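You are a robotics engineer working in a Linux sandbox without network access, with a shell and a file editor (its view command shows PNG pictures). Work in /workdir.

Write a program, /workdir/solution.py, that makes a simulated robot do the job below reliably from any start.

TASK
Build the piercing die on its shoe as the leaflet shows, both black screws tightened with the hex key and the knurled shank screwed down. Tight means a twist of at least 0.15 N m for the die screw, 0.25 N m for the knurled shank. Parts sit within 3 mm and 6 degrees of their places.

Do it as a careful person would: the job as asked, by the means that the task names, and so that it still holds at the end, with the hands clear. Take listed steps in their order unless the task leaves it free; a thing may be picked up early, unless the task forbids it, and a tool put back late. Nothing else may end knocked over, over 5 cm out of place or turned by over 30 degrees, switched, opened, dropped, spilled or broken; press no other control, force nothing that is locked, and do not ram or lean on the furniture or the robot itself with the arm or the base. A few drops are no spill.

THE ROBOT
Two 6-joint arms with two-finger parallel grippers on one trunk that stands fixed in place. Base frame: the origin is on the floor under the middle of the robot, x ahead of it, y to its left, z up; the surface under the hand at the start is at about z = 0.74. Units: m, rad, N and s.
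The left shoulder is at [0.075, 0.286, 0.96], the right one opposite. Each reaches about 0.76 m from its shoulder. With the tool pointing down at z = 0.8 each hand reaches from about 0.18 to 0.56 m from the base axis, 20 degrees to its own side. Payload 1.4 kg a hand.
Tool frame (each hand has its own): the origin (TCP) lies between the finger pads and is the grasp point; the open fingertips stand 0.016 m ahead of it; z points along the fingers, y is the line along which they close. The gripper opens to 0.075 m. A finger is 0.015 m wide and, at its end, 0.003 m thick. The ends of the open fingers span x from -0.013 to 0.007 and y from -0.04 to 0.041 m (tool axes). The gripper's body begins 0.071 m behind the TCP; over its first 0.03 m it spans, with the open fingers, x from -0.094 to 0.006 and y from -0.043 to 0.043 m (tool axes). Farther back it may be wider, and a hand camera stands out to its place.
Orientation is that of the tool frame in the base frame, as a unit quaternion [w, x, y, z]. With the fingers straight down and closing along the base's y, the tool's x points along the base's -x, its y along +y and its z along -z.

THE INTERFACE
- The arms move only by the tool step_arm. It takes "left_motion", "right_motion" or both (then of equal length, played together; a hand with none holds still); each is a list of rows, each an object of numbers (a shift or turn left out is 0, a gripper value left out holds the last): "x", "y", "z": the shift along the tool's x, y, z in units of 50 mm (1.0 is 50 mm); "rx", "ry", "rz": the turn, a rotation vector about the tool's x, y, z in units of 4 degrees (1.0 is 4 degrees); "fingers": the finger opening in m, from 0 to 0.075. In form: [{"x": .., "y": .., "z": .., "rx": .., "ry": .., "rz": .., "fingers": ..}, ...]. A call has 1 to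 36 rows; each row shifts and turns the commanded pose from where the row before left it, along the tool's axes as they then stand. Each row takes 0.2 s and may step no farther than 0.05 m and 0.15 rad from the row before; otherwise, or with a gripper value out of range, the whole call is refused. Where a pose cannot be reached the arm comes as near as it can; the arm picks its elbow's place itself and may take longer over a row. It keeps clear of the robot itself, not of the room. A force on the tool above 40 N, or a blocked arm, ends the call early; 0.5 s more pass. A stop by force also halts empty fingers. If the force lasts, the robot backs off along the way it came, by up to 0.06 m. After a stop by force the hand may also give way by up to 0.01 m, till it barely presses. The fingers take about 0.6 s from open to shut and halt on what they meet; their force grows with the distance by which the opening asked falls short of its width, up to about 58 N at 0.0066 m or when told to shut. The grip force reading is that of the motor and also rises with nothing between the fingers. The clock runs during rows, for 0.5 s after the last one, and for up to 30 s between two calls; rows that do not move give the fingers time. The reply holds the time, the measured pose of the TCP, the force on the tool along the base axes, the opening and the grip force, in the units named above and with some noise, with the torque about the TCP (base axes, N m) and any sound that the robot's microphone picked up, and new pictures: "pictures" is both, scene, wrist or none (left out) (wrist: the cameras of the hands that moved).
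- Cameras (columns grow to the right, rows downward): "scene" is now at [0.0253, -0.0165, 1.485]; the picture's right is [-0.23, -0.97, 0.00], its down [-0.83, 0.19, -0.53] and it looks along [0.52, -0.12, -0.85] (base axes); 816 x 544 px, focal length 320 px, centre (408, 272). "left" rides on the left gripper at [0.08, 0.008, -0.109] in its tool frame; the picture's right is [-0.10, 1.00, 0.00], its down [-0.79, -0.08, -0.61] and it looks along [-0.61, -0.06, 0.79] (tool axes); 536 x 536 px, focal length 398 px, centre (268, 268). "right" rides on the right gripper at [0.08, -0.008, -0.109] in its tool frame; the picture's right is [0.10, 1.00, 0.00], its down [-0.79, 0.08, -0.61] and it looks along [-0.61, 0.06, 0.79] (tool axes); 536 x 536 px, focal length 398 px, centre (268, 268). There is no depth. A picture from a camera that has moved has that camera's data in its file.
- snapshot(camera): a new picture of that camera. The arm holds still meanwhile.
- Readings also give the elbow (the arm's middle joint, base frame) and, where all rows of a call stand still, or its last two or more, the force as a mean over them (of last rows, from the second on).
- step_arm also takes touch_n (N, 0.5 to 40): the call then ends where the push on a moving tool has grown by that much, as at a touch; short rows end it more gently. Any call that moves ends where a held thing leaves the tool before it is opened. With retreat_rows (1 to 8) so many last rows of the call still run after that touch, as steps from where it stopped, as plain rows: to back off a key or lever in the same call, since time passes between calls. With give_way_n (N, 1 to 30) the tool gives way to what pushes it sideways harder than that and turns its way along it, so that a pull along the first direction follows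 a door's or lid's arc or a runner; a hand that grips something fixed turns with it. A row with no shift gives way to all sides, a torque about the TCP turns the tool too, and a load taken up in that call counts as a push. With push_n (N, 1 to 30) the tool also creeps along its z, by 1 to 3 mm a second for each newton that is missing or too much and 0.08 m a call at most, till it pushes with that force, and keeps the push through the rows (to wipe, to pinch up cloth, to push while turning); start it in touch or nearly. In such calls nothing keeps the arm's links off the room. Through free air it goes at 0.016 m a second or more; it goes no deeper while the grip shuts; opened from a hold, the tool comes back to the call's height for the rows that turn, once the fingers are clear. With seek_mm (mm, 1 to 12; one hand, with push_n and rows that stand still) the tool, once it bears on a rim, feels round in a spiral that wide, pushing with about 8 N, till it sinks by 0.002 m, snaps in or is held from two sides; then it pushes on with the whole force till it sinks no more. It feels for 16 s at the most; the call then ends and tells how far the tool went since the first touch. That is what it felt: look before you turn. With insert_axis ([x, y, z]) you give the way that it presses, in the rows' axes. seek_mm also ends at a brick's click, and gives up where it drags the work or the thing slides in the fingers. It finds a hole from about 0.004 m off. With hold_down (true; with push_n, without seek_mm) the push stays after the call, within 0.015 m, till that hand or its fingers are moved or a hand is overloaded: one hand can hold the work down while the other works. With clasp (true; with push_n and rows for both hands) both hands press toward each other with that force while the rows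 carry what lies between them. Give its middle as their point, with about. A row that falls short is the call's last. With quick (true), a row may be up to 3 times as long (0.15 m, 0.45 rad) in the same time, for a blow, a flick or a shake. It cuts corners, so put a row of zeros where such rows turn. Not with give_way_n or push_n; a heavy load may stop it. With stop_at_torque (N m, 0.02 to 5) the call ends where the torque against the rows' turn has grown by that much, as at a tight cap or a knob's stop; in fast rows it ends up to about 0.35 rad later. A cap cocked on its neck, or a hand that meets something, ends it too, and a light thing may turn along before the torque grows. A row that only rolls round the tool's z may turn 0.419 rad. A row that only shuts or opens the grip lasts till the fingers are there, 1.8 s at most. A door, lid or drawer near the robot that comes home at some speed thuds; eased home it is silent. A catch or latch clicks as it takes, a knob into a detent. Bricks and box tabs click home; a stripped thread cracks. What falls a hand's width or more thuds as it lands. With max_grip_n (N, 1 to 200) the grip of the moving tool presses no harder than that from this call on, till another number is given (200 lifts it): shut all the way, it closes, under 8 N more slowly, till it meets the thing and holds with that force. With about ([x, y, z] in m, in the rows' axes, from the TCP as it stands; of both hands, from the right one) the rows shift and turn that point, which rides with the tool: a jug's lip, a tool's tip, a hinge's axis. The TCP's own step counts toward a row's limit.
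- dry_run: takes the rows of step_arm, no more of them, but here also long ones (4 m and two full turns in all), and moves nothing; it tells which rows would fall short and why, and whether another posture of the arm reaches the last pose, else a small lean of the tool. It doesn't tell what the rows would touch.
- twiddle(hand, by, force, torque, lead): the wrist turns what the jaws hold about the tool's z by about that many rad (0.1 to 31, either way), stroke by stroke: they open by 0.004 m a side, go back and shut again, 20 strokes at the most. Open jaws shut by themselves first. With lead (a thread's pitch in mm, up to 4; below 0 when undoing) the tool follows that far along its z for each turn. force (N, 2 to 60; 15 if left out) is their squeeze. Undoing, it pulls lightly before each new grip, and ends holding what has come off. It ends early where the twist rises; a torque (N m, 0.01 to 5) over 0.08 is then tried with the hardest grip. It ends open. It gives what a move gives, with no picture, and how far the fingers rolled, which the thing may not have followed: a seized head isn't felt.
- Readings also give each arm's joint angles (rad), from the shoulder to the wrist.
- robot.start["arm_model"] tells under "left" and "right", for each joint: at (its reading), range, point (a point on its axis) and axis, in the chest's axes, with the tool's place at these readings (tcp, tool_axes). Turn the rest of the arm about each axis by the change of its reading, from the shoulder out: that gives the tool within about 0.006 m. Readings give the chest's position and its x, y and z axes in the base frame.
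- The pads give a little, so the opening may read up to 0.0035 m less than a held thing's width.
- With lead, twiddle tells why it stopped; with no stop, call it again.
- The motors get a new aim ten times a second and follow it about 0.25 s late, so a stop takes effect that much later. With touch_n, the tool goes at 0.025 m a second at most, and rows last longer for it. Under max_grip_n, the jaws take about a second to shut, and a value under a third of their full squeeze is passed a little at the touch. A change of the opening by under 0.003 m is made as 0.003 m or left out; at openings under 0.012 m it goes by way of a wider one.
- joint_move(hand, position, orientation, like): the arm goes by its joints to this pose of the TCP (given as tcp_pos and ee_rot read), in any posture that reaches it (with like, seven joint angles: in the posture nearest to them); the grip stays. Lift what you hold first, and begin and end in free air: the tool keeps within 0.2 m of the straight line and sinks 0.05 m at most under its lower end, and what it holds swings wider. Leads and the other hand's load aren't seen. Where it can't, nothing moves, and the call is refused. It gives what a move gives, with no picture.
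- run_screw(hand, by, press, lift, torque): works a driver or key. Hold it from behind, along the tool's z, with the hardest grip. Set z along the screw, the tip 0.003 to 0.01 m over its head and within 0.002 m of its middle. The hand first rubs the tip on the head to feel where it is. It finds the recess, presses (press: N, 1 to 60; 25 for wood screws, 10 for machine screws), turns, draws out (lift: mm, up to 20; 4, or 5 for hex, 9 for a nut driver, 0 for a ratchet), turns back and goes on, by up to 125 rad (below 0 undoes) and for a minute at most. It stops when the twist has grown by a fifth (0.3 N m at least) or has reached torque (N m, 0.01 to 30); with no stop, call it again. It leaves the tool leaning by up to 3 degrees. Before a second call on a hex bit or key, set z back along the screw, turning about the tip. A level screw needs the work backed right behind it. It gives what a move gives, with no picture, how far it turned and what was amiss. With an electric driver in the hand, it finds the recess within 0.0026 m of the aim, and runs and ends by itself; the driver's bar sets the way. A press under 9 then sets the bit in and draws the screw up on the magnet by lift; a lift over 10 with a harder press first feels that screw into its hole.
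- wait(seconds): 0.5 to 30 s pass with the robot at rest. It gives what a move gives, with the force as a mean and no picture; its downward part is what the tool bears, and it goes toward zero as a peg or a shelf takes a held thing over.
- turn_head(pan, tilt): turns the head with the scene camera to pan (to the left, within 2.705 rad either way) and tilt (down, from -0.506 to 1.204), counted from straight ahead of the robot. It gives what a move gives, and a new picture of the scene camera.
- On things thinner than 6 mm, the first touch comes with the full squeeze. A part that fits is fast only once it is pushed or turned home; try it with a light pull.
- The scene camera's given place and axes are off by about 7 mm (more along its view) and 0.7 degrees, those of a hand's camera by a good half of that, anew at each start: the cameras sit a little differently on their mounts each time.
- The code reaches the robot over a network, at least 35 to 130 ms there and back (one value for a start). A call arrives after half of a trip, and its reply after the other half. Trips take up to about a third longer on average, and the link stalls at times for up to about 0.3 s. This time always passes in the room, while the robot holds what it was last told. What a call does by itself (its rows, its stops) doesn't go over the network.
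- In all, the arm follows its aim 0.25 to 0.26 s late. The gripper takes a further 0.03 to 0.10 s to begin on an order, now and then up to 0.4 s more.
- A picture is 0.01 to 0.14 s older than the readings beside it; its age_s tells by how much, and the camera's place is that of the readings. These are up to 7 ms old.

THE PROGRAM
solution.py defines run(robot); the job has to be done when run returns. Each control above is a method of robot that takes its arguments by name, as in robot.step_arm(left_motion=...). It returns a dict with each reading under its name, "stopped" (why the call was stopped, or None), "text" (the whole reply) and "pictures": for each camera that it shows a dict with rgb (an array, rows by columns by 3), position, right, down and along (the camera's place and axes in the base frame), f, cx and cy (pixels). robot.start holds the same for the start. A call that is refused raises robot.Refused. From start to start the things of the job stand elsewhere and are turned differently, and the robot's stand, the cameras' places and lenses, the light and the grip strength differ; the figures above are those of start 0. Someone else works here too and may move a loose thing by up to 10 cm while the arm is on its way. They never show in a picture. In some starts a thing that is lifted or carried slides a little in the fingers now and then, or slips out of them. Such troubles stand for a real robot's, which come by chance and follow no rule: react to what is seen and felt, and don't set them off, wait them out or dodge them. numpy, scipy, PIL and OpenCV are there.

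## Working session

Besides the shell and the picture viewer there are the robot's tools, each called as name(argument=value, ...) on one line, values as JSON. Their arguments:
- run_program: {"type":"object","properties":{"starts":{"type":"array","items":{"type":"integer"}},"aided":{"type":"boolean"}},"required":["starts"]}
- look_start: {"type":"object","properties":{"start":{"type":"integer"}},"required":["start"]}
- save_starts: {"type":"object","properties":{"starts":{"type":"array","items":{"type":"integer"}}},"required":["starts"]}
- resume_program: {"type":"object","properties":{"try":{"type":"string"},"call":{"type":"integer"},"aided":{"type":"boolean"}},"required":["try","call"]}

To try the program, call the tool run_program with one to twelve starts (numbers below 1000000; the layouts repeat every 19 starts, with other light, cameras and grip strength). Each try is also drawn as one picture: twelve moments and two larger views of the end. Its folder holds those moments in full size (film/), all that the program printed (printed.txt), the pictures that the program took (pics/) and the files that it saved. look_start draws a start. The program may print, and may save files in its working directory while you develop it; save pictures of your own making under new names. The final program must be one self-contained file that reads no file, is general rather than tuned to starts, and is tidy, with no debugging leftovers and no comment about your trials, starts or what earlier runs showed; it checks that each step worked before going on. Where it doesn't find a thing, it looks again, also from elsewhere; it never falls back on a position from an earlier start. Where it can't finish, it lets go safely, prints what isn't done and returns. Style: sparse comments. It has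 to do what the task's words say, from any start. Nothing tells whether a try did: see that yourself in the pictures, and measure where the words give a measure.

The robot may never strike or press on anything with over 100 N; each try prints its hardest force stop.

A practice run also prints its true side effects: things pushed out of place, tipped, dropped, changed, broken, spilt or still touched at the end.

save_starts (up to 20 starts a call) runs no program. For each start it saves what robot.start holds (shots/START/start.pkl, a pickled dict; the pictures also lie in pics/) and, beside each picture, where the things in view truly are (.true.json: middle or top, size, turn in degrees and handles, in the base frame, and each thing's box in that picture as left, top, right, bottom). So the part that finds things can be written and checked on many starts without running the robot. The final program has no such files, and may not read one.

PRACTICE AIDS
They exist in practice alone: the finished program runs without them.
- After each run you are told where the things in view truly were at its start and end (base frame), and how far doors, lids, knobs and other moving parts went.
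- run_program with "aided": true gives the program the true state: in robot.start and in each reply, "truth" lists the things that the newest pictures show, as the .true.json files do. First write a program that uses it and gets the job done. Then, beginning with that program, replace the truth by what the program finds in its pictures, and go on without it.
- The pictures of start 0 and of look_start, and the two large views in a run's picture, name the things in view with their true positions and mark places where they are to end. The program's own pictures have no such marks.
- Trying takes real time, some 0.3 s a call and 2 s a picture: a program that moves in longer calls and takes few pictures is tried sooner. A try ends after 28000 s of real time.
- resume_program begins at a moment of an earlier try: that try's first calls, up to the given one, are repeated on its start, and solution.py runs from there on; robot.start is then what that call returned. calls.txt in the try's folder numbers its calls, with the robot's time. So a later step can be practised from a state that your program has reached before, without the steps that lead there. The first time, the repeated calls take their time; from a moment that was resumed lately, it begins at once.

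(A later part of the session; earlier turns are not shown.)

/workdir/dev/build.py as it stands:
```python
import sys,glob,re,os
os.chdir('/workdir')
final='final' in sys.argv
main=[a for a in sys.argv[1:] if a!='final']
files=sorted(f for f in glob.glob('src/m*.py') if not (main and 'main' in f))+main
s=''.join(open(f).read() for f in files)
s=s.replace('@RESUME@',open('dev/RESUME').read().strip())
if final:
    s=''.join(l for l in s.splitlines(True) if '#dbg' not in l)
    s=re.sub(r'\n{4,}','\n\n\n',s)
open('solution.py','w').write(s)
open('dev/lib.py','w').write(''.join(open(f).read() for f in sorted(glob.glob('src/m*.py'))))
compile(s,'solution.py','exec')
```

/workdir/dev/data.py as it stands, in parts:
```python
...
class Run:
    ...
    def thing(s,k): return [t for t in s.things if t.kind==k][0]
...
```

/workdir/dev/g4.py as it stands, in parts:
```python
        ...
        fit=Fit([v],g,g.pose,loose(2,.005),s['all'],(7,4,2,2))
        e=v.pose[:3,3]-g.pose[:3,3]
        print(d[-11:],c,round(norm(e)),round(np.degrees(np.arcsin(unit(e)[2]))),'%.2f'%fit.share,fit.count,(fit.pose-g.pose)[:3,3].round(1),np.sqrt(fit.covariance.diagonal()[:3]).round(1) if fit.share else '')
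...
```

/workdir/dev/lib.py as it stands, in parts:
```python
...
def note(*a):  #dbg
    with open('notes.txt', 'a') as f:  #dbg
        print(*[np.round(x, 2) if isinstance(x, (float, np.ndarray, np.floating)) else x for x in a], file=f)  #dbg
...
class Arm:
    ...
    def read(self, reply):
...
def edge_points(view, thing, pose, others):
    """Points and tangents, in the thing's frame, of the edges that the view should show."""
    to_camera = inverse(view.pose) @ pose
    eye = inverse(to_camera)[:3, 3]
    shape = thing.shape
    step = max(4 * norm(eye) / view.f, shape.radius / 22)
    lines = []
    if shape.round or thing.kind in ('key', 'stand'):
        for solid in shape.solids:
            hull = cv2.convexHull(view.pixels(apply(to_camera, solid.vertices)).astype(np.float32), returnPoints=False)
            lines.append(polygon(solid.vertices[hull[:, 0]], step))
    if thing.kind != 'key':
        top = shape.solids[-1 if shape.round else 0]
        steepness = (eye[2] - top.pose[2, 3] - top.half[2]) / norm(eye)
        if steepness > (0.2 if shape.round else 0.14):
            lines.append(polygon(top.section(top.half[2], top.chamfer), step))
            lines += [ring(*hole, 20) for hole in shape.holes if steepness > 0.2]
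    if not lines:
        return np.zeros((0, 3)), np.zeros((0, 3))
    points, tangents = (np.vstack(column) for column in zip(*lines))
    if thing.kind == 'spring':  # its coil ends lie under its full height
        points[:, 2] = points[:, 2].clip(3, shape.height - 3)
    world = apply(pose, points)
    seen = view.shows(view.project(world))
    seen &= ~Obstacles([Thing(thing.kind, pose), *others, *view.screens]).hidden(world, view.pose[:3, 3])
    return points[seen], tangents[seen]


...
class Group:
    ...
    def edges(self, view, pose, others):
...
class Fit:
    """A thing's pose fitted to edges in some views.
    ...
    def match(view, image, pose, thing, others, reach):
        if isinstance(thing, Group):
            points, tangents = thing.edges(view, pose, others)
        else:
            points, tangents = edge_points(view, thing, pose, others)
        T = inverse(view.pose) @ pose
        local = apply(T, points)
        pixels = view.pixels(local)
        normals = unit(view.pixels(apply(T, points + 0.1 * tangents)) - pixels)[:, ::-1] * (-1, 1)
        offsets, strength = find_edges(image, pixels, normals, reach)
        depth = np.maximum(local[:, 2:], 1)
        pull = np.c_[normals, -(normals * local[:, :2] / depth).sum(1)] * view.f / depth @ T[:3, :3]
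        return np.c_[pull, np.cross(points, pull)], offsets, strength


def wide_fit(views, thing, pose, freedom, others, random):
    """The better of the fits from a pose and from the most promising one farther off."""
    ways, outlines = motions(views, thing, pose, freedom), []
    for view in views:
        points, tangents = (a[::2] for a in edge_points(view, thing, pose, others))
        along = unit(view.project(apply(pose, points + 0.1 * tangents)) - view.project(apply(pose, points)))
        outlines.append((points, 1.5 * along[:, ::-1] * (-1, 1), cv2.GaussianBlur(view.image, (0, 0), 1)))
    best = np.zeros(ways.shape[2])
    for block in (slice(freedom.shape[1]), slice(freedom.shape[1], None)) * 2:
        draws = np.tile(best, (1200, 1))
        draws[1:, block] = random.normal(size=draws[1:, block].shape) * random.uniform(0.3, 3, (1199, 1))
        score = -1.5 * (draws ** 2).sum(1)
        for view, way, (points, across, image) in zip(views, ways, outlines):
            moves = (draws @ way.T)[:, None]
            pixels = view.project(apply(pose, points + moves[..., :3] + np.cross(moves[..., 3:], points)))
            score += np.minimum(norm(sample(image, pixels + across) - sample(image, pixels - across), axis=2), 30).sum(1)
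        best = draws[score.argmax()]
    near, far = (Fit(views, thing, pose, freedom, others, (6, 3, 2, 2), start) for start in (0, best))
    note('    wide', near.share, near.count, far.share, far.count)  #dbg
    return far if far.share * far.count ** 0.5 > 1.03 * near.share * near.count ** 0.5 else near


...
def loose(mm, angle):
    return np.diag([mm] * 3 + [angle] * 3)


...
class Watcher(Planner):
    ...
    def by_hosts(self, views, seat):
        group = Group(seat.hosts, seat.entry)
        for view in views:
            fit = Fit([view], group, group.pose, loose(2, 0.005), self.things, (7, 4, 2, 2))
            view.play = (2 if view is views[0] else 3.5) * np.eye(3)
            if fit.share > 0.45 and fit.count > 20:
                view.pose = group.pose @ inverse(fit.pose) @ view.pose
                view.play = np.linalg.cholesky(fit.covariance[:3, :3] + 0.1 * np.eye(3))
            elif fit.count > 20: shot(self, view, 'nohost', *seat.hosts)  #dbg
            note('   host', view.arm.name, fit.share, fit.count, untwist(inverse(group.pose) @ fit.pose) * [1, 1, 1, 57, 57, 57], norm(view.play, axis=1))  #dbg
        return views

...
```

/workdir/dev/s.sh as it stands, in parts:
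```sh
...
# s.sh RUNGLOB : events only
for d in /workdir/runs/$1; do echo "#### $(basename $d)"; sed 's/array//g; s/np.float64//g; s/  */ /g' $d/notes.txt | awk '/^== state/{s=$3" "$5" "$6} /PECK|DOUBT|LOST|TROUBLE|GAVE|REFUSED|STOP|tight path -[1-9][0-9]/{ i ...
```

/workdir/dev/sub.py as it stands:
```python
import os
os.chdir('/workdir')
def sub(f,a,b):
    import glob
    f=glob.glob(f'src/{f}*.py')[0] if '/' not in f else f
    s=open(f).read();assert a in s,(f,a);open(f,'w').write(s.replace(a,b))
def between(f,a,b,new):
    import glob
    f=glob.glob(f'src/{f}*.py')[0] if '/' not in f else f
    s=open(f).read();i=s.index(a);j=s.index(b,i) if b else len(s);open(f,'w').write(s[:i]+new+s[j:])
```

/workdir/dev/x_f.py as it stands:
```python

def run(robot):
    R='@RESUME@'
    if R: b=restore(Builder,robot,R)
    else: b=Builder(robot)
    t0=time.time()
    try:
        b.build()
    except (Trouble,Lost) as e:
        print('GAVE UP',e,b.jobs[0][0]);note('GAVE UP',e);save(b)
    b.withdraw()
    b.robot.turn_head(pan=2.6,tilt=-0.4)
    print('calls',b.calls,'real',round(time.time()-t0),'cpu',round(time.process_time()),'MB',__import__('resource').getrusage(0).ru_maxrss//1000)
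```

View /workdir/v/a.png

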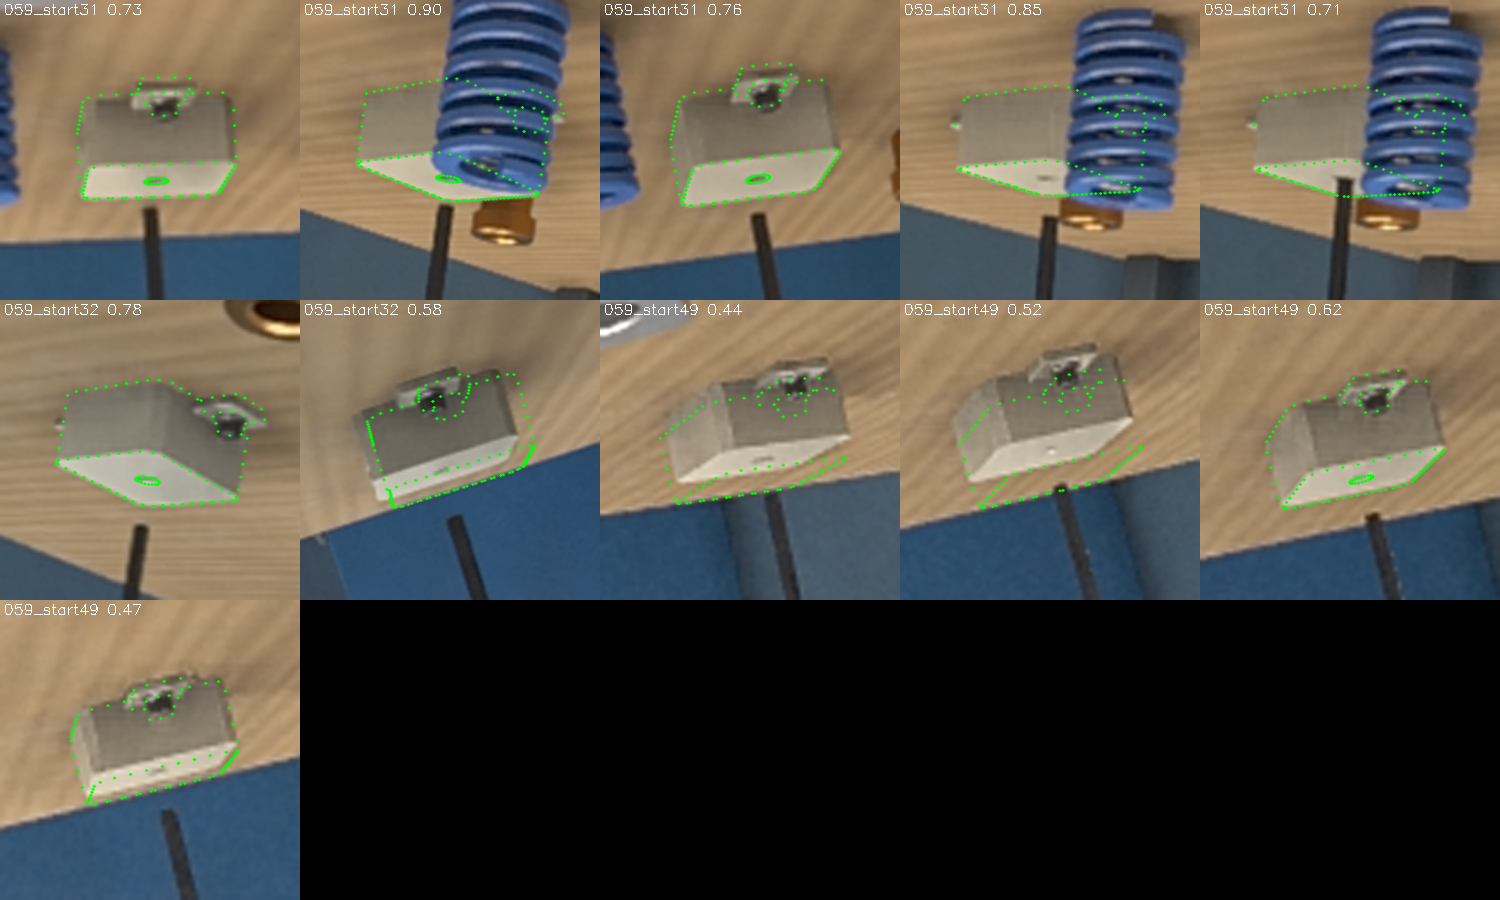

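```bash
cd /workdir && cat runs/059*/notes.txt | awk '/ host /{if($4>20){b=int($3*10); c[b]++}} END{for(k=0;k<=10;k++) printf "%d:%d ",k,c[k]; print ""}'; PYTHONPATH=dev python - <<'E'
from sub import *
sub('m4_','''    """Points and tangents, in the thing's frame, of the edges that the view should show."""
''','''    """Points and tangents, in the thing's frame, of the edges that the view should show."""
    if isinstance(thing, Group):
        return thing.edges(view, pose, others)
''')
sub('m4_','''        if isinstance(thing, Group):
            points, tangents = thing.edges(view, pose, others)
        else:
            points, tangents = edge_points(view, thing, pose, others)
        T = inverse''','''        points, tangents = edge_points(view, thing, pose, others)
        T = inverse''')
sub('m4_','''    near, far = (Fit(views, thing, pose, freedom, others, (6, 3, 2, 2), start) for start in (0, best))
''','''    near, far = (Fit(views, thing, pose, freedom, others, (reach, 3, 2, 2), start) for reach, start in ((6, 0), (3, best)))
''')
sub('m8_','''            fit = Fit([view], group, group.pose, loose(2, 0.005), self.things, (7, 4, 2, 2))
''','''            fit = Fit([view], group, group.pose, loose(2, 0.005), self.things, (7, 4, 2, 2))
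            if fit.share < 0.7 and fit.count > 20:
                wide = wide_fit([view], group, group.pose, loose(3.5, 0.005), self.things, self.random)
                note('   widehost', fit.share, wide.share, (wide.pose - fit.pose)[:3, 3])  #dbg
                fit = wide if wide.share > fit.share + 0.05 else fit
''')
E
python dev/build.py dev/x_common.py dev/x_f.py; cd dev; python - <<'E'
s=open('g4.py').read()
s=s.replace("        e=v.pose","        if fit.share<.7:\n            w=wide_fit([v],g,g.pose,loose(3.5,.005),s['all'],np.random.default_rng(0));fit=w if w.share>fit.share+.05 else fit\n        e=v.pose")
open('g4.py','w').write(s)
E
export OMP_NUM_THREADS=1 OPENBLAS_NUM_THREADS=1; timeout 550 python g4.py '059_start[34][29]'| tail -60
```

```text
0:0 1:3 2:18 3:30 4:49 5:239 6:479 7:353 8:124 9:82 10:23 
059_start32 906 478 16 0.78 125 [-0.8 -0.1 -3. ] [1.2 1.  0.5]
059_start32 906 378 9 0.80 137 [-3.3 -2.4 -5.9] [0.2 1.4 0.3]
059_start49 924 568 9 0.78 88 [ 3.8  1.9 -6.6] [1.3 2.6 0.5]
059_start49 924 566 11 0.81 89 [-2.3 -1.9 -6.5] [1.  2.7 0.6]
059_start49 1225 578 12 0.79 107 [ 1.3 -0.7 -6.5] [0.9 2.7 0.6]
059_start49 1225 593 8 0.89 88 [-1.6 -1.  -6. ] [0.5 2.8 0.5]
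```

View /workdir/v/a.png

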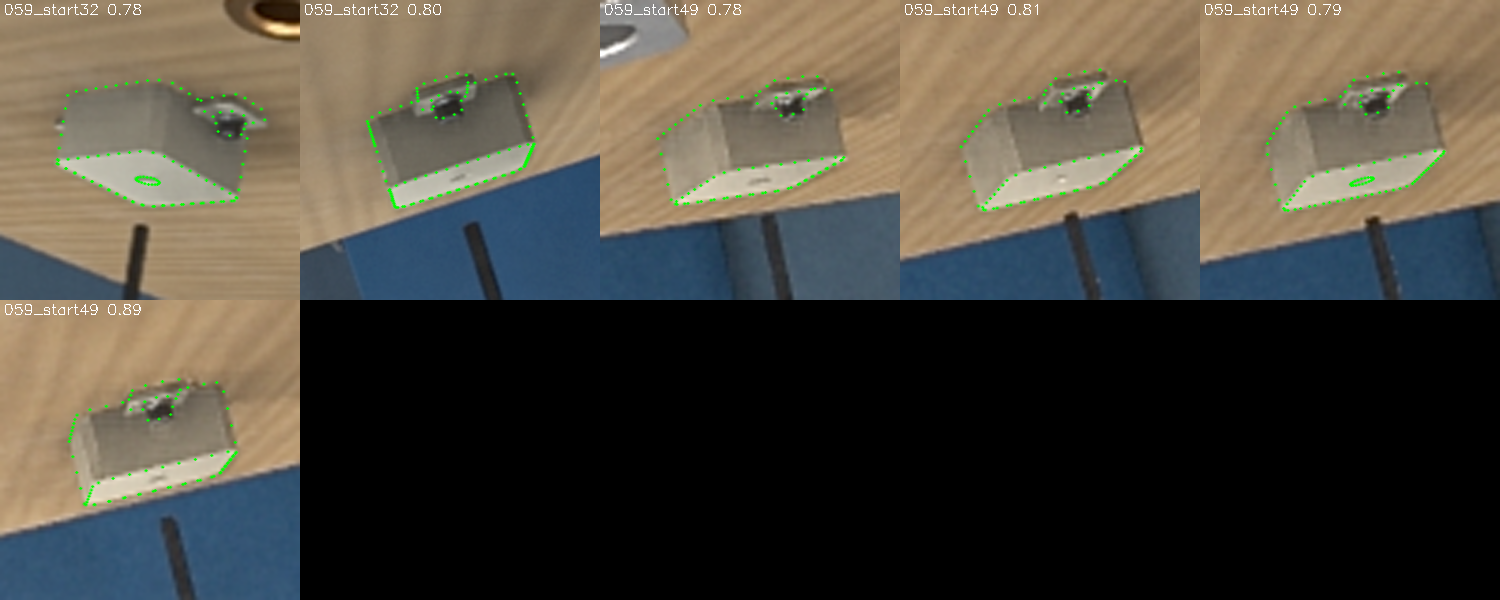

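```bash
cd /workdir && for d in runs/05[1379]_* runs/058*; do sed 's/array//g; s/np.float64//g; s/  */ /g; s/\[ /[/g; s/ \]/]/g' $d/notes.txt | awk -v n=$(basename $d) '/^key plan/{k=1} /^(pillar|bush|punch|shank|spring) plan/{k=0} k&&/^ foot/{s=s" "$2","$3","$4} k&&/^ down/{s=s" d"$2} k&&/^ sight key/{s=s" S"$3} END{print n, substr(s,1,260)}'; done | sed 's/\.\([0-9]\)[0-9]/.\1/g' | awk 'NF>1'
```

```text
051_start1  S0.8 d17.6 [0.2,1.2,-1.3] d18.2 d17.1 [-0.2,-0.1,-1.4] d16.4 [-0.8,-1.0,-1.3] d16.6 [-0.5,-2.3,-1.2] d17.8 d17.1 [0.6,-1.5,-1.1] d17.2 [0.5,-0.5,-1.1] d1.3 S0.9
051_start10  S0.9 d18.3 d-1.3 S0.8
051_start12  S0.9 d1.0 S0.8
051_start13  S0.6 d0.2 S0.9
051_start14  S0.9 d14.7 [-0.3,0.7,-1.3] d-0.7 S0.8
051_start17  S0.9 d20.1 d16.8 [-0.9,0.6,-1.0] d17.4 [-0.6,2.5,-1.1] d19.3 d19.2 d19.9 d19.1 d18.6 [2.0,2.1,-1.4] d19.4 d19.8 d18.1 [0.7,-1.3,-1.5] d18.1 [3.4,-1.3,-1.9] d19.3 d17.9 [3.6,4.0,-1.0] d17.9 [1.8,4.6,-1.2] d17.6 [-1.2,3.2,
051_start18  S0.8 d16.8 [0.9,2.0,-1.6] d14.9 [-0.3,1.2,-1.4] d13.6 [1.0,1.7,-1.1] d13.1 [-0.7,3.2,-1.4] d13.9 [-1.0,1.3,-1.8] d13.3 [1.0,1.4,-2.1] d14.0 [1.9,1.4,-2.8] d14.8 [-0.2,6.6,-2.6] d13.1 [-1.0,-5.8,-2.9] d13.9 [-1.7,-3.4,-2.5
053_start0  S0.9 d15.8 [1.0,2.2,-1.0] d14.2 [0.2,2.6,-0.9] d15.3 [-1.8,4.6,-0.8] d12.8 [-0.3,0.5,-1.3] d15.6 [0.6,0.6,-1.1] d-0.5 S0.9
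053_start11  S0.9 d11.5 [9.6,-4.5,-5.6] d-2.9 S0.9
053_start12  S0.9 d0.6 S0.9
053_start17  S0.8 d0.5 S0.9 S0.8 d18.1 [-0.0,-1.8,-3.2] d-0.0 S0.8 S0.9 d0.1 S0.8 S0.9 d1.3 S0.8
053_start2  S0.9 d-0.0 S0.9
053_start6  S0.9 d-0.1 S0.9 S0.9 d16.1 [2.5,0.3,-3.8] d14.2 [5.1,-3.2,-3.7] d15.8 [3.0,-0.7,-3.6] d15.8 [1.7,-1.0,-3.5] d14.9 [1.3,-3.2,-4.0] d15.2 [5.2,-4.9,-3.7] d14.8 [5.7,-3.4,-4.] d16.1 [5.3,-2.4,-3.9] d15.0 [1.6,-4.3,-4.0] d15.2 
053_start7  S0.9 d25.2 d23.3 d22.6 d22.5 d23.5 d23.1 d22.0 d20.7 d21.6 d22.1 d21.9 d21.4 d22.1 d21.2 d19.7 d21.4 d18.7 d21.1 d3.4 d15.5 [6.3,-0.3,-2.2] d-3.2 S0.1
053_start8  S0.9 d17.5 [0.7,0.4,-2.7] d17.1 [1.4,-0.8,-2.9] d17.5 [0.1,0.6,-3.1] d16.7 [-0.1,0.6,-2.9] d-0.5 S0.8
057_start12  S0.9 d-0.9 [-1.2,1.6,-20.7] S0.9 S0.9 S0.8 d14.4 [1.6,-0.9,-2.4] d-0.7 [-0.3,-0.8,-19.3] S0.9 S0.8 S0.8 d0.0 [0.3,-0.6,-20.2] S0.9 S0.9 S0.8 S0.8 S0.7 S0.7 S0.5 S0.3 S0.4 S0.3 S0.3 S0.3
057_start17  S0.9 d1.4 [0.1,-0.8,-20.0] S0.8 S0.9
057_start21  S0.9 d-0.1 [0.2,-0.2,-21.9] S0.9 S0.9
057_start27  S0.9 d0.7 [0.4,-1.3,-22.8] S0.9 S0.9 S0.9 d0.2 [0.4,-1.0,-21.8] S0.9 S0.9
057_start33  S0.9 d16.6 [1.7,0.8,-1.4] d0.9 [0.2,-1.3,-17.3] S0.9 S0.9
057_start7  S0.8 d-0.2 [-0.4,-1.,-21.1] S0.8 S0.9 S0.9 d15.6 [-0.1,-1.7,-7.7] d0.5 S0.8 S0.9
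059_start22  S0.8 d0.2 [0.7,-2.6,-19.8] S0.8 S0.8
059_start23  S0.9 d-0.4 [0.0,0.4,-20.2] S0.9 S0.8 S0.9 d-0.0 [0.5,-0.6,-21.2] S0.9 S0.9
059_start24  S0.8 d-0.9
059_start28  S0.9 d0.0 [-0.7,-0.1,-21.2] S0.8 S0.8 S0.8 d-0.6 [-1.3,0.1,-21.2] S0.9 S0.9 S0.9 d-1.4 [-1.3,0.3,-21.2] S0.9 S0.9 S0.9 d-0.5 [-0.7,-1.1,-19.6] S0.9 S0.9
059_start31  S0.9 d-0.9 [-0.2,-0.1,-20.6] S0.9 S0.9 S0.8 d0.2 [0.1,-0.7,-19.9] S0.9 S0.8 S0.9 d0.7 [0.9,0.6,-19.5] S0.6 S0.4 d-0.3 [-0.2,0.0,-19.6] S0.9
059_start32  S0.9 d11.6 [4.8,-2.5,-4.4] d12.5 [4.2,-2.6,-5.8] d14.8 [3.8,0.2,-3.6] d11.2 [6.3,-3.1,-7.6] d8.8 [4.5,-3.8,-10.3] d8.5 d9.5 [6.3,-4.7,-9.7] d8.5 [6.6,-3.4,-10.5] d9.7 [5.8,0.8,-7.6] d10.4 d13.7 [1.2,-2.9,-6.6] d13.8 [1.3,-4
059_start49  S0.9 d-1.0 [-0.9,-0.2,-16.7] S0.9 S0.8 S0.9 d11.7 [6.3,-4.2,-7.0] d10.5 [6.9,-4.8,-8.5] d9.3 [2.2,-1.8,-9.3] d8.5 d6.7 [5.1,-3.3,-10.5] d8.7 d7.7 [5.7,-4.9,-10.5] d8.3 [6.5,-3.4,-10.0] d6.6 [5.2,-2.0,-9.9] d8.6 S0.2 S0.3 S0.
059_start67  S0.8 d-3.0 [-0.8,0.8,-20.] S0.9 S0.9
058_start12  S0.9 d-1.6 [-0.2,-0.5,-19.8] S0.8 S0.7 d14.7 [4.2,-1.2,-3.8] d12.2 [4.4,-4.7,-4.1] d-0.4 [-1.1,1.6,-19.3] S0.9
```

```bash
cd /workdir && wc -l src/*.py && cat src/m9_build.py
```

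```text
   123 src/m0_geom.py
   161 src/m1_arm.py
    69 src/m2_view.py
   215 src/m3_things.py
   176 src/m4_edges.py
    97 src/m4b_calib.py
    75 src/m4c_scene.py
   253 src/m4d_parts.py
   238 src/m5_body.py
   192 src/m6_survey.py
   275 src/m7_plan.py
   376 src/m8_hands.py
   170 src/m8b_screw.py
   191 src/m9_build.py
    10 src/m9_main.py
  2621 total


# ---------------------------------------------------------------- the job

# The leaflet's steps: part, its places on the shoe, height of its foot there, height of the mouth that it meets,
# how early it may be let go, and the parts by which it is aimed.
STEPS = (('pin', PINS, 5, 25, (0, 3, 6), ('shoe',)),
         ('block', ((0, 0),), 25, 40, (0, 3), ('shoe', 'pin')),
         ('button', PUNCHES, 25, 41, (0, 3, 6), ('block',)),
         ('screw', SCREWS, 24.5, 41, (0, 3, 6), ('block', 'button')),
         ('pillar', PILLARS, 5.5, 25, (0,), ('shoe', 'block')),
         ('spring', PILLARS, 25, 116, (0, 8, 16), ('pillar',)),
         ('plate', ((0, 0),), 75, 116, (0,), ('shoe', 'pillar')),
         ('bush', PILLARS, 75, 116, (0, 3, 6), ('pillar',)),
         ('punch', PUNCHES, 56, 93, (0, 4, 8), ('plate',)),
         ('shank', ((0, 0),), 92.5, 103, (0,), ('plate', 'punch')))


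class Builder(Screwer):
    """Works through the leaflet."""

    def __init__(self, robot):
        super().__init__(robot)
        self.jobs = [('find the parts', 'prepare', ())]
        for step in STEPS:
            self.jobs += [(f'fit a {step[0]}', 'fit', (step, place)) for place in step[1]]
            if step[0] == 'screw':
                self.jobs += [('tighten the screws', 'tighten_screws', ()), ('put the key back', 'stow_key', ())]
        self.jobs += [('screw the shank down', 'tighten_shank', ()), ('leave the key in its stand', 'stow_key', ())]
        self.tight, self.origin = [], None

    def parts(self, kind, firm):
        return [t for t in self.things if t.kind == kind and t.firm == firm]

    def seat(self, step, place):
        kind, _, foot, mouth, _, hosts = step
        pose = self.shoe.pose @ shift(*place, foot)
        if kind in ('punch', 'shank'):
            plate = self.parts('plate', True)[0].pose
            pose = flat(*plate[:2, 3], yaw_of(plate)) @ shift(*place, foot)
        hosts = [t for t in self.things if t.firm and t.kind in hosts]
        if kind in ('spring', 'bush'):
            hosts = [min(hosts, key=lambda t: norm((t.middle - pose[:3, 3])[:2]))]
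        return Seat(pose, hosts, mouth)

    def put_back(self):
        """Returns a held part to where it was taken, or else to a free place."""
        if self.held and not self.origin.skew:
            with suppress(Trouble):
                self.set_down(self.origin)
        if self.held:
            self.lay_down(self.origin.part)

    def attempt(self, action, *arguments):
        """Tries an action; after a mishap the hands are emptied and what was lost is looked for."""
        try:
            try:
                action(*arguments)
                return True
            except Trouble:
                note('TROUBLE', sys.exc_info()[1])  #dbg
                self.put_back()
        except Lost as lost:
            note('LOST', lost)  #dbg
            self.find_again(lost.thing)
        return False

    def carry(self, thing, source, target):
        note(thing.kind, 'plan', source.arm.name, source.cost, target.cost, 'tilt', round(np.degrees(np.arctan2(source.hold.pose[0, 2], -source.hold.pose[2, 2]))), source.hold.pose[:3, 3], 'drop', target.drop, thing.middle, 'to', target.seat.pose[:3, 3])  #dbg
        self.origin = source
        self.pick(thing, source)
        self.set_down(self.way_back(target) if self.stand in target.seat.hosts else target)

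    def try_carrying(self, thing, source, target):
        """Returns whether it worked. A grasp that failed, and its like, is less welcome from then on."""
        done = self.attempt(self.carry, thing, source, target)
        for hold in () if done else holds(thing.kind):
            hold.cost += 1.5 * (hold.width == source.hold.width and norm((hold.pose - source.hold.pose)[:3, :3]) < 0.3)
        return done

    def put_aside(self, thing, keep_out=()):
        """Moves a part to a place from which it is easily fitted. Returns whether there was a way."""
        if thing is self.key:
            site = Site(self, thing, self.home)
        else:
            _, places, foot, mouth, drops, _ = next(step for step in STEPS if step[0] == thing.kind)
            fixed = [t for t in self.things if t.firm and t.kind != thing.kind]
            site = Site(self, thing, Seat(self.shoe.pose @ shift(*places[0], foot), (), mouth), drops, fixed)
        _, source, target = self.route(thing, site, False, keep_out)
        if source:
            self.try_carrying(thing, source, target)
        return bool(source)

    def make_room(self, thing):
        """Puts aside what keeps the hands from a part. Returns whether there was such a thing to move."""
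        blocker, keep_out = self.in_the_way(thing)
        if blocker: note('make room', thing.kind, blocker.kind)  #dbg
        return bool(blocker) and self.put_aside(blocker, keep_out)

    def bring(self, kind, seat, drops):
        """Brings a loose part of a kind to a seat, and returns it."""
        for _ in range(10):
            if not self.parts(kind, False):
                self.search(self.shoe.middle, np.inf, 0)
            others = [t for t in self.things if t.firm or not (t.seat and t.seat.hosts == seat.hosts and t.kind == kind)]
            site = Site(self, Thing(kind, seat.pose), seat, drops, others)
            ways = [(*self.route(thing, site), thing) for thing in self.parts(kind, False)]
            if not ways:
                raise Trouble(f'no {kind} is to be seen')
            _, source, target, thing = min(ways, key=lambda way: (way[3] in others, way[0]))
            if (not source or source.cost > 6) and self.make_room(thing):
                continue
            if not source:
                raise Trouble(f'no {kind} is within reach')
            if self.try_carrying(thing, source, target) and target.seat is seat:
                return thing
        raise Trouble(f'the {kind} could not be brought to its place')

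    def fit(self, step, place):
        self.bring(step[0], self.seat(step, place), step[4]).firm = True

    def use_key(self):
        screws = [screw for screw in self.parts('screw', True) if screw not in self.tight]
        stance, strokes = self.key_plan(screws)
        self.pick(self.key, stance)
        self.origin = self.way_back(stance)
        for screw, stroke in zip(screws, strokes):
            save(self)  #dbg
            self.tighten(screw, stroke)
            self.tight.append(screw)
        save(self)  #dbg
        self.set_down(self.origin)

    def tighten_screws(self):
        for _ in range(8):
            self.stow_key()
            self.attempt(self.use_key)
            if len(self.tight) == 2:
                return
        raise Trouble('the screws do not get tight')

    def stow_key(self):
        def stowed():
            return self.key and self.stand in self.seat_of(self.key).hosts

        if stowed():
            self.attempt(self.check_key, min(self.arms, key=lambda arm: norm(arm.base - self.key.middle)))
        if not stowed():
            self.bring('key', self.home, (0,))

    def tighten_shank(self):
        step, place = STEPS[-1], (0, 0)
        for _ in range(3):
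            if not self.parts('shank', True):
                self.fit(step, place)
            seat = self.seat(step, place)
            seat.pose = shift(z=-5.2) @ seat.pose
            if self.attempt(self.screw_down, self.parts('shank', True)[0], seat):
                return
        raise Trouble('the shank does not get tight')

    def fetch_early(self):
        """Brings forward the parts that the die would cut off."""
        for step in STEPS[5:]:
            for thing in self.parts(step[0], False):
                if thing in self.things and self.cut_off(thing):
                    self.make_room(thing)
                    if thing in self.things:
                        self.put_aside(thing)

    def prepare(self):
        self.find_fixtures()
        gather(self, self.reply)  #dbg
        self.calibrate()
        self.map_bench()
        self.take_stock()
        finish(self); save(self)  #dbg
        self.fetch_early()

    def build(self):
        while self.jobs:
            if self.calls: save(self, self.jobs[0][0])  #dbg
            _, method, arguments = self.jobs[0]
            getattr(self, method)(*arguments)
            self.jobs.pop(0)

    def withdraw(self):
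        """Lays down what a hand still holds, and takes both hands away."""
        self.put_back()
        for arm in sorted(self.arms, key=lambda arm: -arm.pose[2, 3]):
            self.park(arm)
```

```bash
cd /workdir && cat src/m8b_screw.py
```

```text
# ---------------------------------------------------------------- turning screws

PITCH, SCREW_TRAVEL = 1.25, 4.5


def turned_by(pose, degrees):
    """An upright part's pose after a clockwise turn."""
    return pose @ rot_z(-rad(degrees))


class Stroke:
    """The longest of some clockwise turns that a hand can make with its hold on an upright part."""

    def __init__(self, body, thing, pose, arm, hold, opening, rise, lengths):
        self.arm, self.hold, self.length, self.cost = arm, hold, 0, np.inf
        tools = np.array([turned_by(pose, a) @ hold.pose for a in range(0, 360, 6)])
        ease = np.minimum(arm.margin(tools), arm.margin(shift(z=rise) @ tools))
        cloud, obstacles = body.cloud(arm, opening, hold.width), Obstacles(body.others(thing))
        for i in np.nonzero(ease > 0.05)[0]:
            ease[i] = min(ease[i], body.gap(cloud, tools[i], obstacles) / 40)
        for length in lengths:
            worst = np.min([np.roll(ease, -k) for k in range(length // 6 + 1)], 0)
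            if worst.max() > 0.05:
                self.length, self.start = length, turned_by(pose, 6 * worst.argmax())
                self.cost = 0.12 / min(worst.max(), 0.6) + 600 / length
                break


class Screwer(Handler):
    """Tightens the screws with the key, and the shank by hand."""

    def wind(self, arm, tool, axis, length, torque):
        """Turns a tool pose clockwise about an upright axis. Returns whether the twist reached a torque."""
        path = [about(axis, -rad(a)) @ tool for a in range(6, length + 1, 6)]
        log = []  #dbg
        if self.follow(arm, path, 29, stop_at_torque=0.4):
            for angle in np.arange(wrap(-yaw_of(arm.pose @ inverse(tool)) - 1) + 1.09, rad(length + 3), 0.07):
                stopped = self.follow(arm, [about(axis, -angle) @ tool], 29)
                log.append(round(float(arm.torque[2]), 2))  #dbg
                if stopped or arm.torque[2] > torque:
                    break
        tight = arm.torque[2] > torque
        note('   wound', np.degrees(-yaw_of(arm.pose @ inverse(tool))), 'Tz', arm.torque[2], log[:12], 'F', arm.force, 'off', apply(arm.pose @ inverse(tool), axis) - axis)  #dbg
        self.follow(arm, [about(axis, rad(3 + 3 * tight)) @ arm.pose])
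        return tight

    def swing_back(self, arm, tool, axis):
        angle = wrap(yaw_of(tool @ inverse(arm.pose)) - 2) + 2
        self.follow(arm, [about(axis, a) @ tool for a in np.linspace(-angle, 0, 16)])
        self.anchor(arm)

    def key_plan(self, screws):
        """The stance at the stand, and a stroke for each screw."""
        best, obstacles = (np.inf,), Obstacles(self.others(self.key))
        for arm, hold in product(self.arms, HANDLE_HOLDS):
            stances = []
            for end, skew in product((0, 180), KEY_TURNS):
                seat = Seat(turned_by(self.home.pose, end + skew), [self.stand], 25)
                tool = seat.pose @ hold.pose
                margin = min(arm.margin(tool), arm.margin(shift(z=35) @ tool))
                if margin > 0.02 and self.gap(self.cloud(arm, 75), tool, obstacles) > 5:
                    cost = 0.12 / min(margin, 0.6) + (skew / 15) ** 2 + hold.cost
                    stances.append(Stance(seat, arm, hold, tool, 35, 0, 40 + abs(skew), cost))
            if stances:
                stance = min(stances, key=lambda s: s.cost)
                strokes = [Stroke(self, self.key, shift(*s.pose[:2, 3], 48), arm, hold, 18, 20, (126, 66)) for s in screws]
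                best = min(best, (stance.cost + sum(s.cost for s in strokes), stance, strokes), key=lambda way: way[0])
        if not np.isfinite(best[0]):
            raise Trouble('the key is out of reach')
        note('key plan', best[0], best[1].arm.name, 'tilt', np.degrees(np.arccos(-best[1].hold.pose[2, 2])), best[1].opening - 40, [s.length for s in best[2]])  #dbg
        return best[1:]

    def way_back(self, stance):
        """A stance at the stand with more room for the arm, from which the key is turned to the given one."""
        arm, axis = stance.arm, stance.seat.entry
        cloud, obstacles = self.cloud(arm, 30), Obstacles(self.others(self.key))

        def ease(angle):
            tools = [about(axis, a) @ stance.tool for a in np.linspace(0, angle, 5)]
            return min(0.3, arm.margin(shift(z=stance.rise) @ tools[-1]), *(self.gap(cloud, T, obstacles) / 25 for T in tools))

        angle = max(rad([0, -10, 10, -20, 20, -30, 30, -40, 40]), key=ease)
        note('  way back', np.degrees(angle), ease(0), ease(angle))  #dbg
        back = Stance(stance.seat, arm, stance.hold, about(axis, angle) @ stance.tool, stance.rise, 0, stance.opening, 0)
        back.turn, back.astray = -angle, stance.astray
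        return back

    def steady_error(self, stroke, head, vantages, seat):
        """The share of the hand's error that does not turn with the key, from its tip as seen at both ends of a stroke."""
        arm, tool, seen = stroke.arm, stroke.arm.pose, []
        self.watch_key(stroke.hold, vantages, seat)
        self.follow(arm, [about(head, a) @ tool for a in np.linspace(0, -rad(stroke.length), 16)])
        for _ in range(2):
            self.track(self.observe(arm, vantages, seat))
            seen.append((arm.pose[:3, :3], (self.key.pose - arm.pose)[:3, 3] + arm.astray))
            self.swing_back(arm, tool, head)
        (A, a), (B, b) = seen
        turn = B @ A.T
        return np.r_[np.linalg.solve((np.eye(3) - turn)[:2, :2], (b - turn @ a)[:2]), arm.astray[2]].clip(-4, 4)

    def watch_key(self, hold, vantages, seat):
        """Follows the key in the fingers, and gives up the hold once it has slipped far."""
        share = self.track(self.observe(self.holder, vantages, seat))
        slip = untwist(shift(*np.negative(hold.pinch)) @ self.grip @ hold.pose @ shift(*hold.pinch))
        note('  held', slip[:3], np.degrees(norm(slip[3:])), self.near(self.key))  #dbg
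        if share < 0.4 or norm(slip[:3]) > 10 or norm(slip[3:]) > rad(12):
            raise Trouble('the key has slipped in the fingers')

    def tighten(self, screw, stroke):
        """Sets the key into a screw and turns it, stroke by stroke, till it meets the torque twice running."""
        arm, upright = stroke.arm, frame(stroke.start[:3, :3], 0)
        seat = Seat(screw.pose, [t for t in self.things if t.firm and t.kind in ('block', 'button')], 50)
        head = apply(screw.seat.pose, UP * screw.shape.height)
        self.use(arm)
        self.travel(arm, shift(*head + 14 * UP) @ upright @ inverse(self.grip))
        swept = [turned_by(stroke.start, a) @ stroke.hold.pose for a in np.linspace(0, stroke.length, 7)]
        vantages = self.vantages(arm, head + np.outer((1, 15, 50), UP), swept)
        steady, tight = self.steady_error(stroke, head, vantages, seat), False
        note('  steady', steady)  #dbg
        for _ in range(3600 // stroke.length):
            self.watch_key(stroke.hold, vantages, seat)
            arm.astray = steady
            grip = inverse(arm.pose) @ self.key.pose
            tip, sunk = grip[:3, 3], (screw.seat.pose - screw.pose)[2, 3]
            note('  head', head, sunk, self.near(screw))  #dbg
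            goal = shift(*head) @ upright @ inverse(grip)
            tool = shift(z=-5.5 - sunk) @ self.descend(arm, goal, tip, np.outer((7, 4.5, 2.5), UP) - UP * sunk / 2, 0.8)
            self.follow(arm, [tool], 3)
            note('   in', apply(arm.pose, tip) - apply(goal, tip), arm.force)  #dbg
            tool = shift(z=max(arm.force[2] - 8, 0) / 2) @ tool
            was_tight, tight = tight, self.wind(arm, tool, apply(tool, tip), stroke.length, 0.45)
            self.slide(arm, shift(z=17 + sunk) @ arm.pose, 7)
            screw.pose = shift(z=-min(sunk + stroke.length / 400, SCREW_TRAVEL)) @ screw.seat.pose
            if tight and was_tight:
                return
            self.swing_back(arm, shift(z=17 + sunk) @ tool, head)
        raise Trouble('a screw does not get tight')

    def screw_down(self, shank, seat):
        """Turns the standing shank by its knurled rim till it is tight in its seat."""
        strokes = [Stroke(self, shank, shift(z=3) @ seat.pose, arm, hold, 58, 52, range(168, 40, -18))
                   for arm, hold in product(self.arms, holds('shank'))
                   if hold.width == 44 and hold.pinch[2] in (8, 11) and hold.pose[2, 2] < -0.3]
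        stroke = min(strokes, key=lambda s: s.cost + s.hold.cost + 3 * s.hold.pose[2, 2])
        if not stroke.length:
            raise Trouble('the shank is out of reach')
        arm, axis, tool = stroke.arm, seat.entry, shift(z=-3) @ stroke.start @ stroke.hold.pose
        note('stroke', arm.name, stroke.length, stroke.cost, stroke.hold.pinch, 'tilt', np.degrees(np.arccos(-stroke.hold.pose[2, 2])))  #dbg
        self.use(arm)
        self.travel(arm, shift(z=55) @ tool, 58)
        height, tight = shank.pose[2, 3] - seat.pose[2, 3], False
        self.descend(arm, shift(z=height) @ tool, (0, 0, 10), np.outer((30, 12, 3), UP))
        for count in range(2400 // stroke.length):
            goal = shift(z=max(height - count * PITCH * stroke.length / 360, 0.5)) @ tool
            self.slide(arm, goal)
            self.stay(arm, 1, fingers=0)
            note('  grip', arm.width, apply(arm.pose @ inverse(goal), axis) - axis, self.near(shank))  #dbg
            gripped = arm.width > 40
            tight = gripped and self.wind(arm, shift(z=-2) @ goal, axis, stroke.length, 0.55)
            self.stay(arm, 1, fingers=58)
            if tight or not gripped:
                break
            self.swing_back(arm, goal, axis)
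        self.slide(arm, shift(z=55) @ arm.pose)
        shank.pose, shank.seat = seat.pose, seat
        self.inspect(shank, self.observe(arm, self.vantages(arm, seat.entry + np.outer((6, 14), UP), [arm.pose]), seat))
        if not tight:
            raise Trouble('the shank does not get tight')
```

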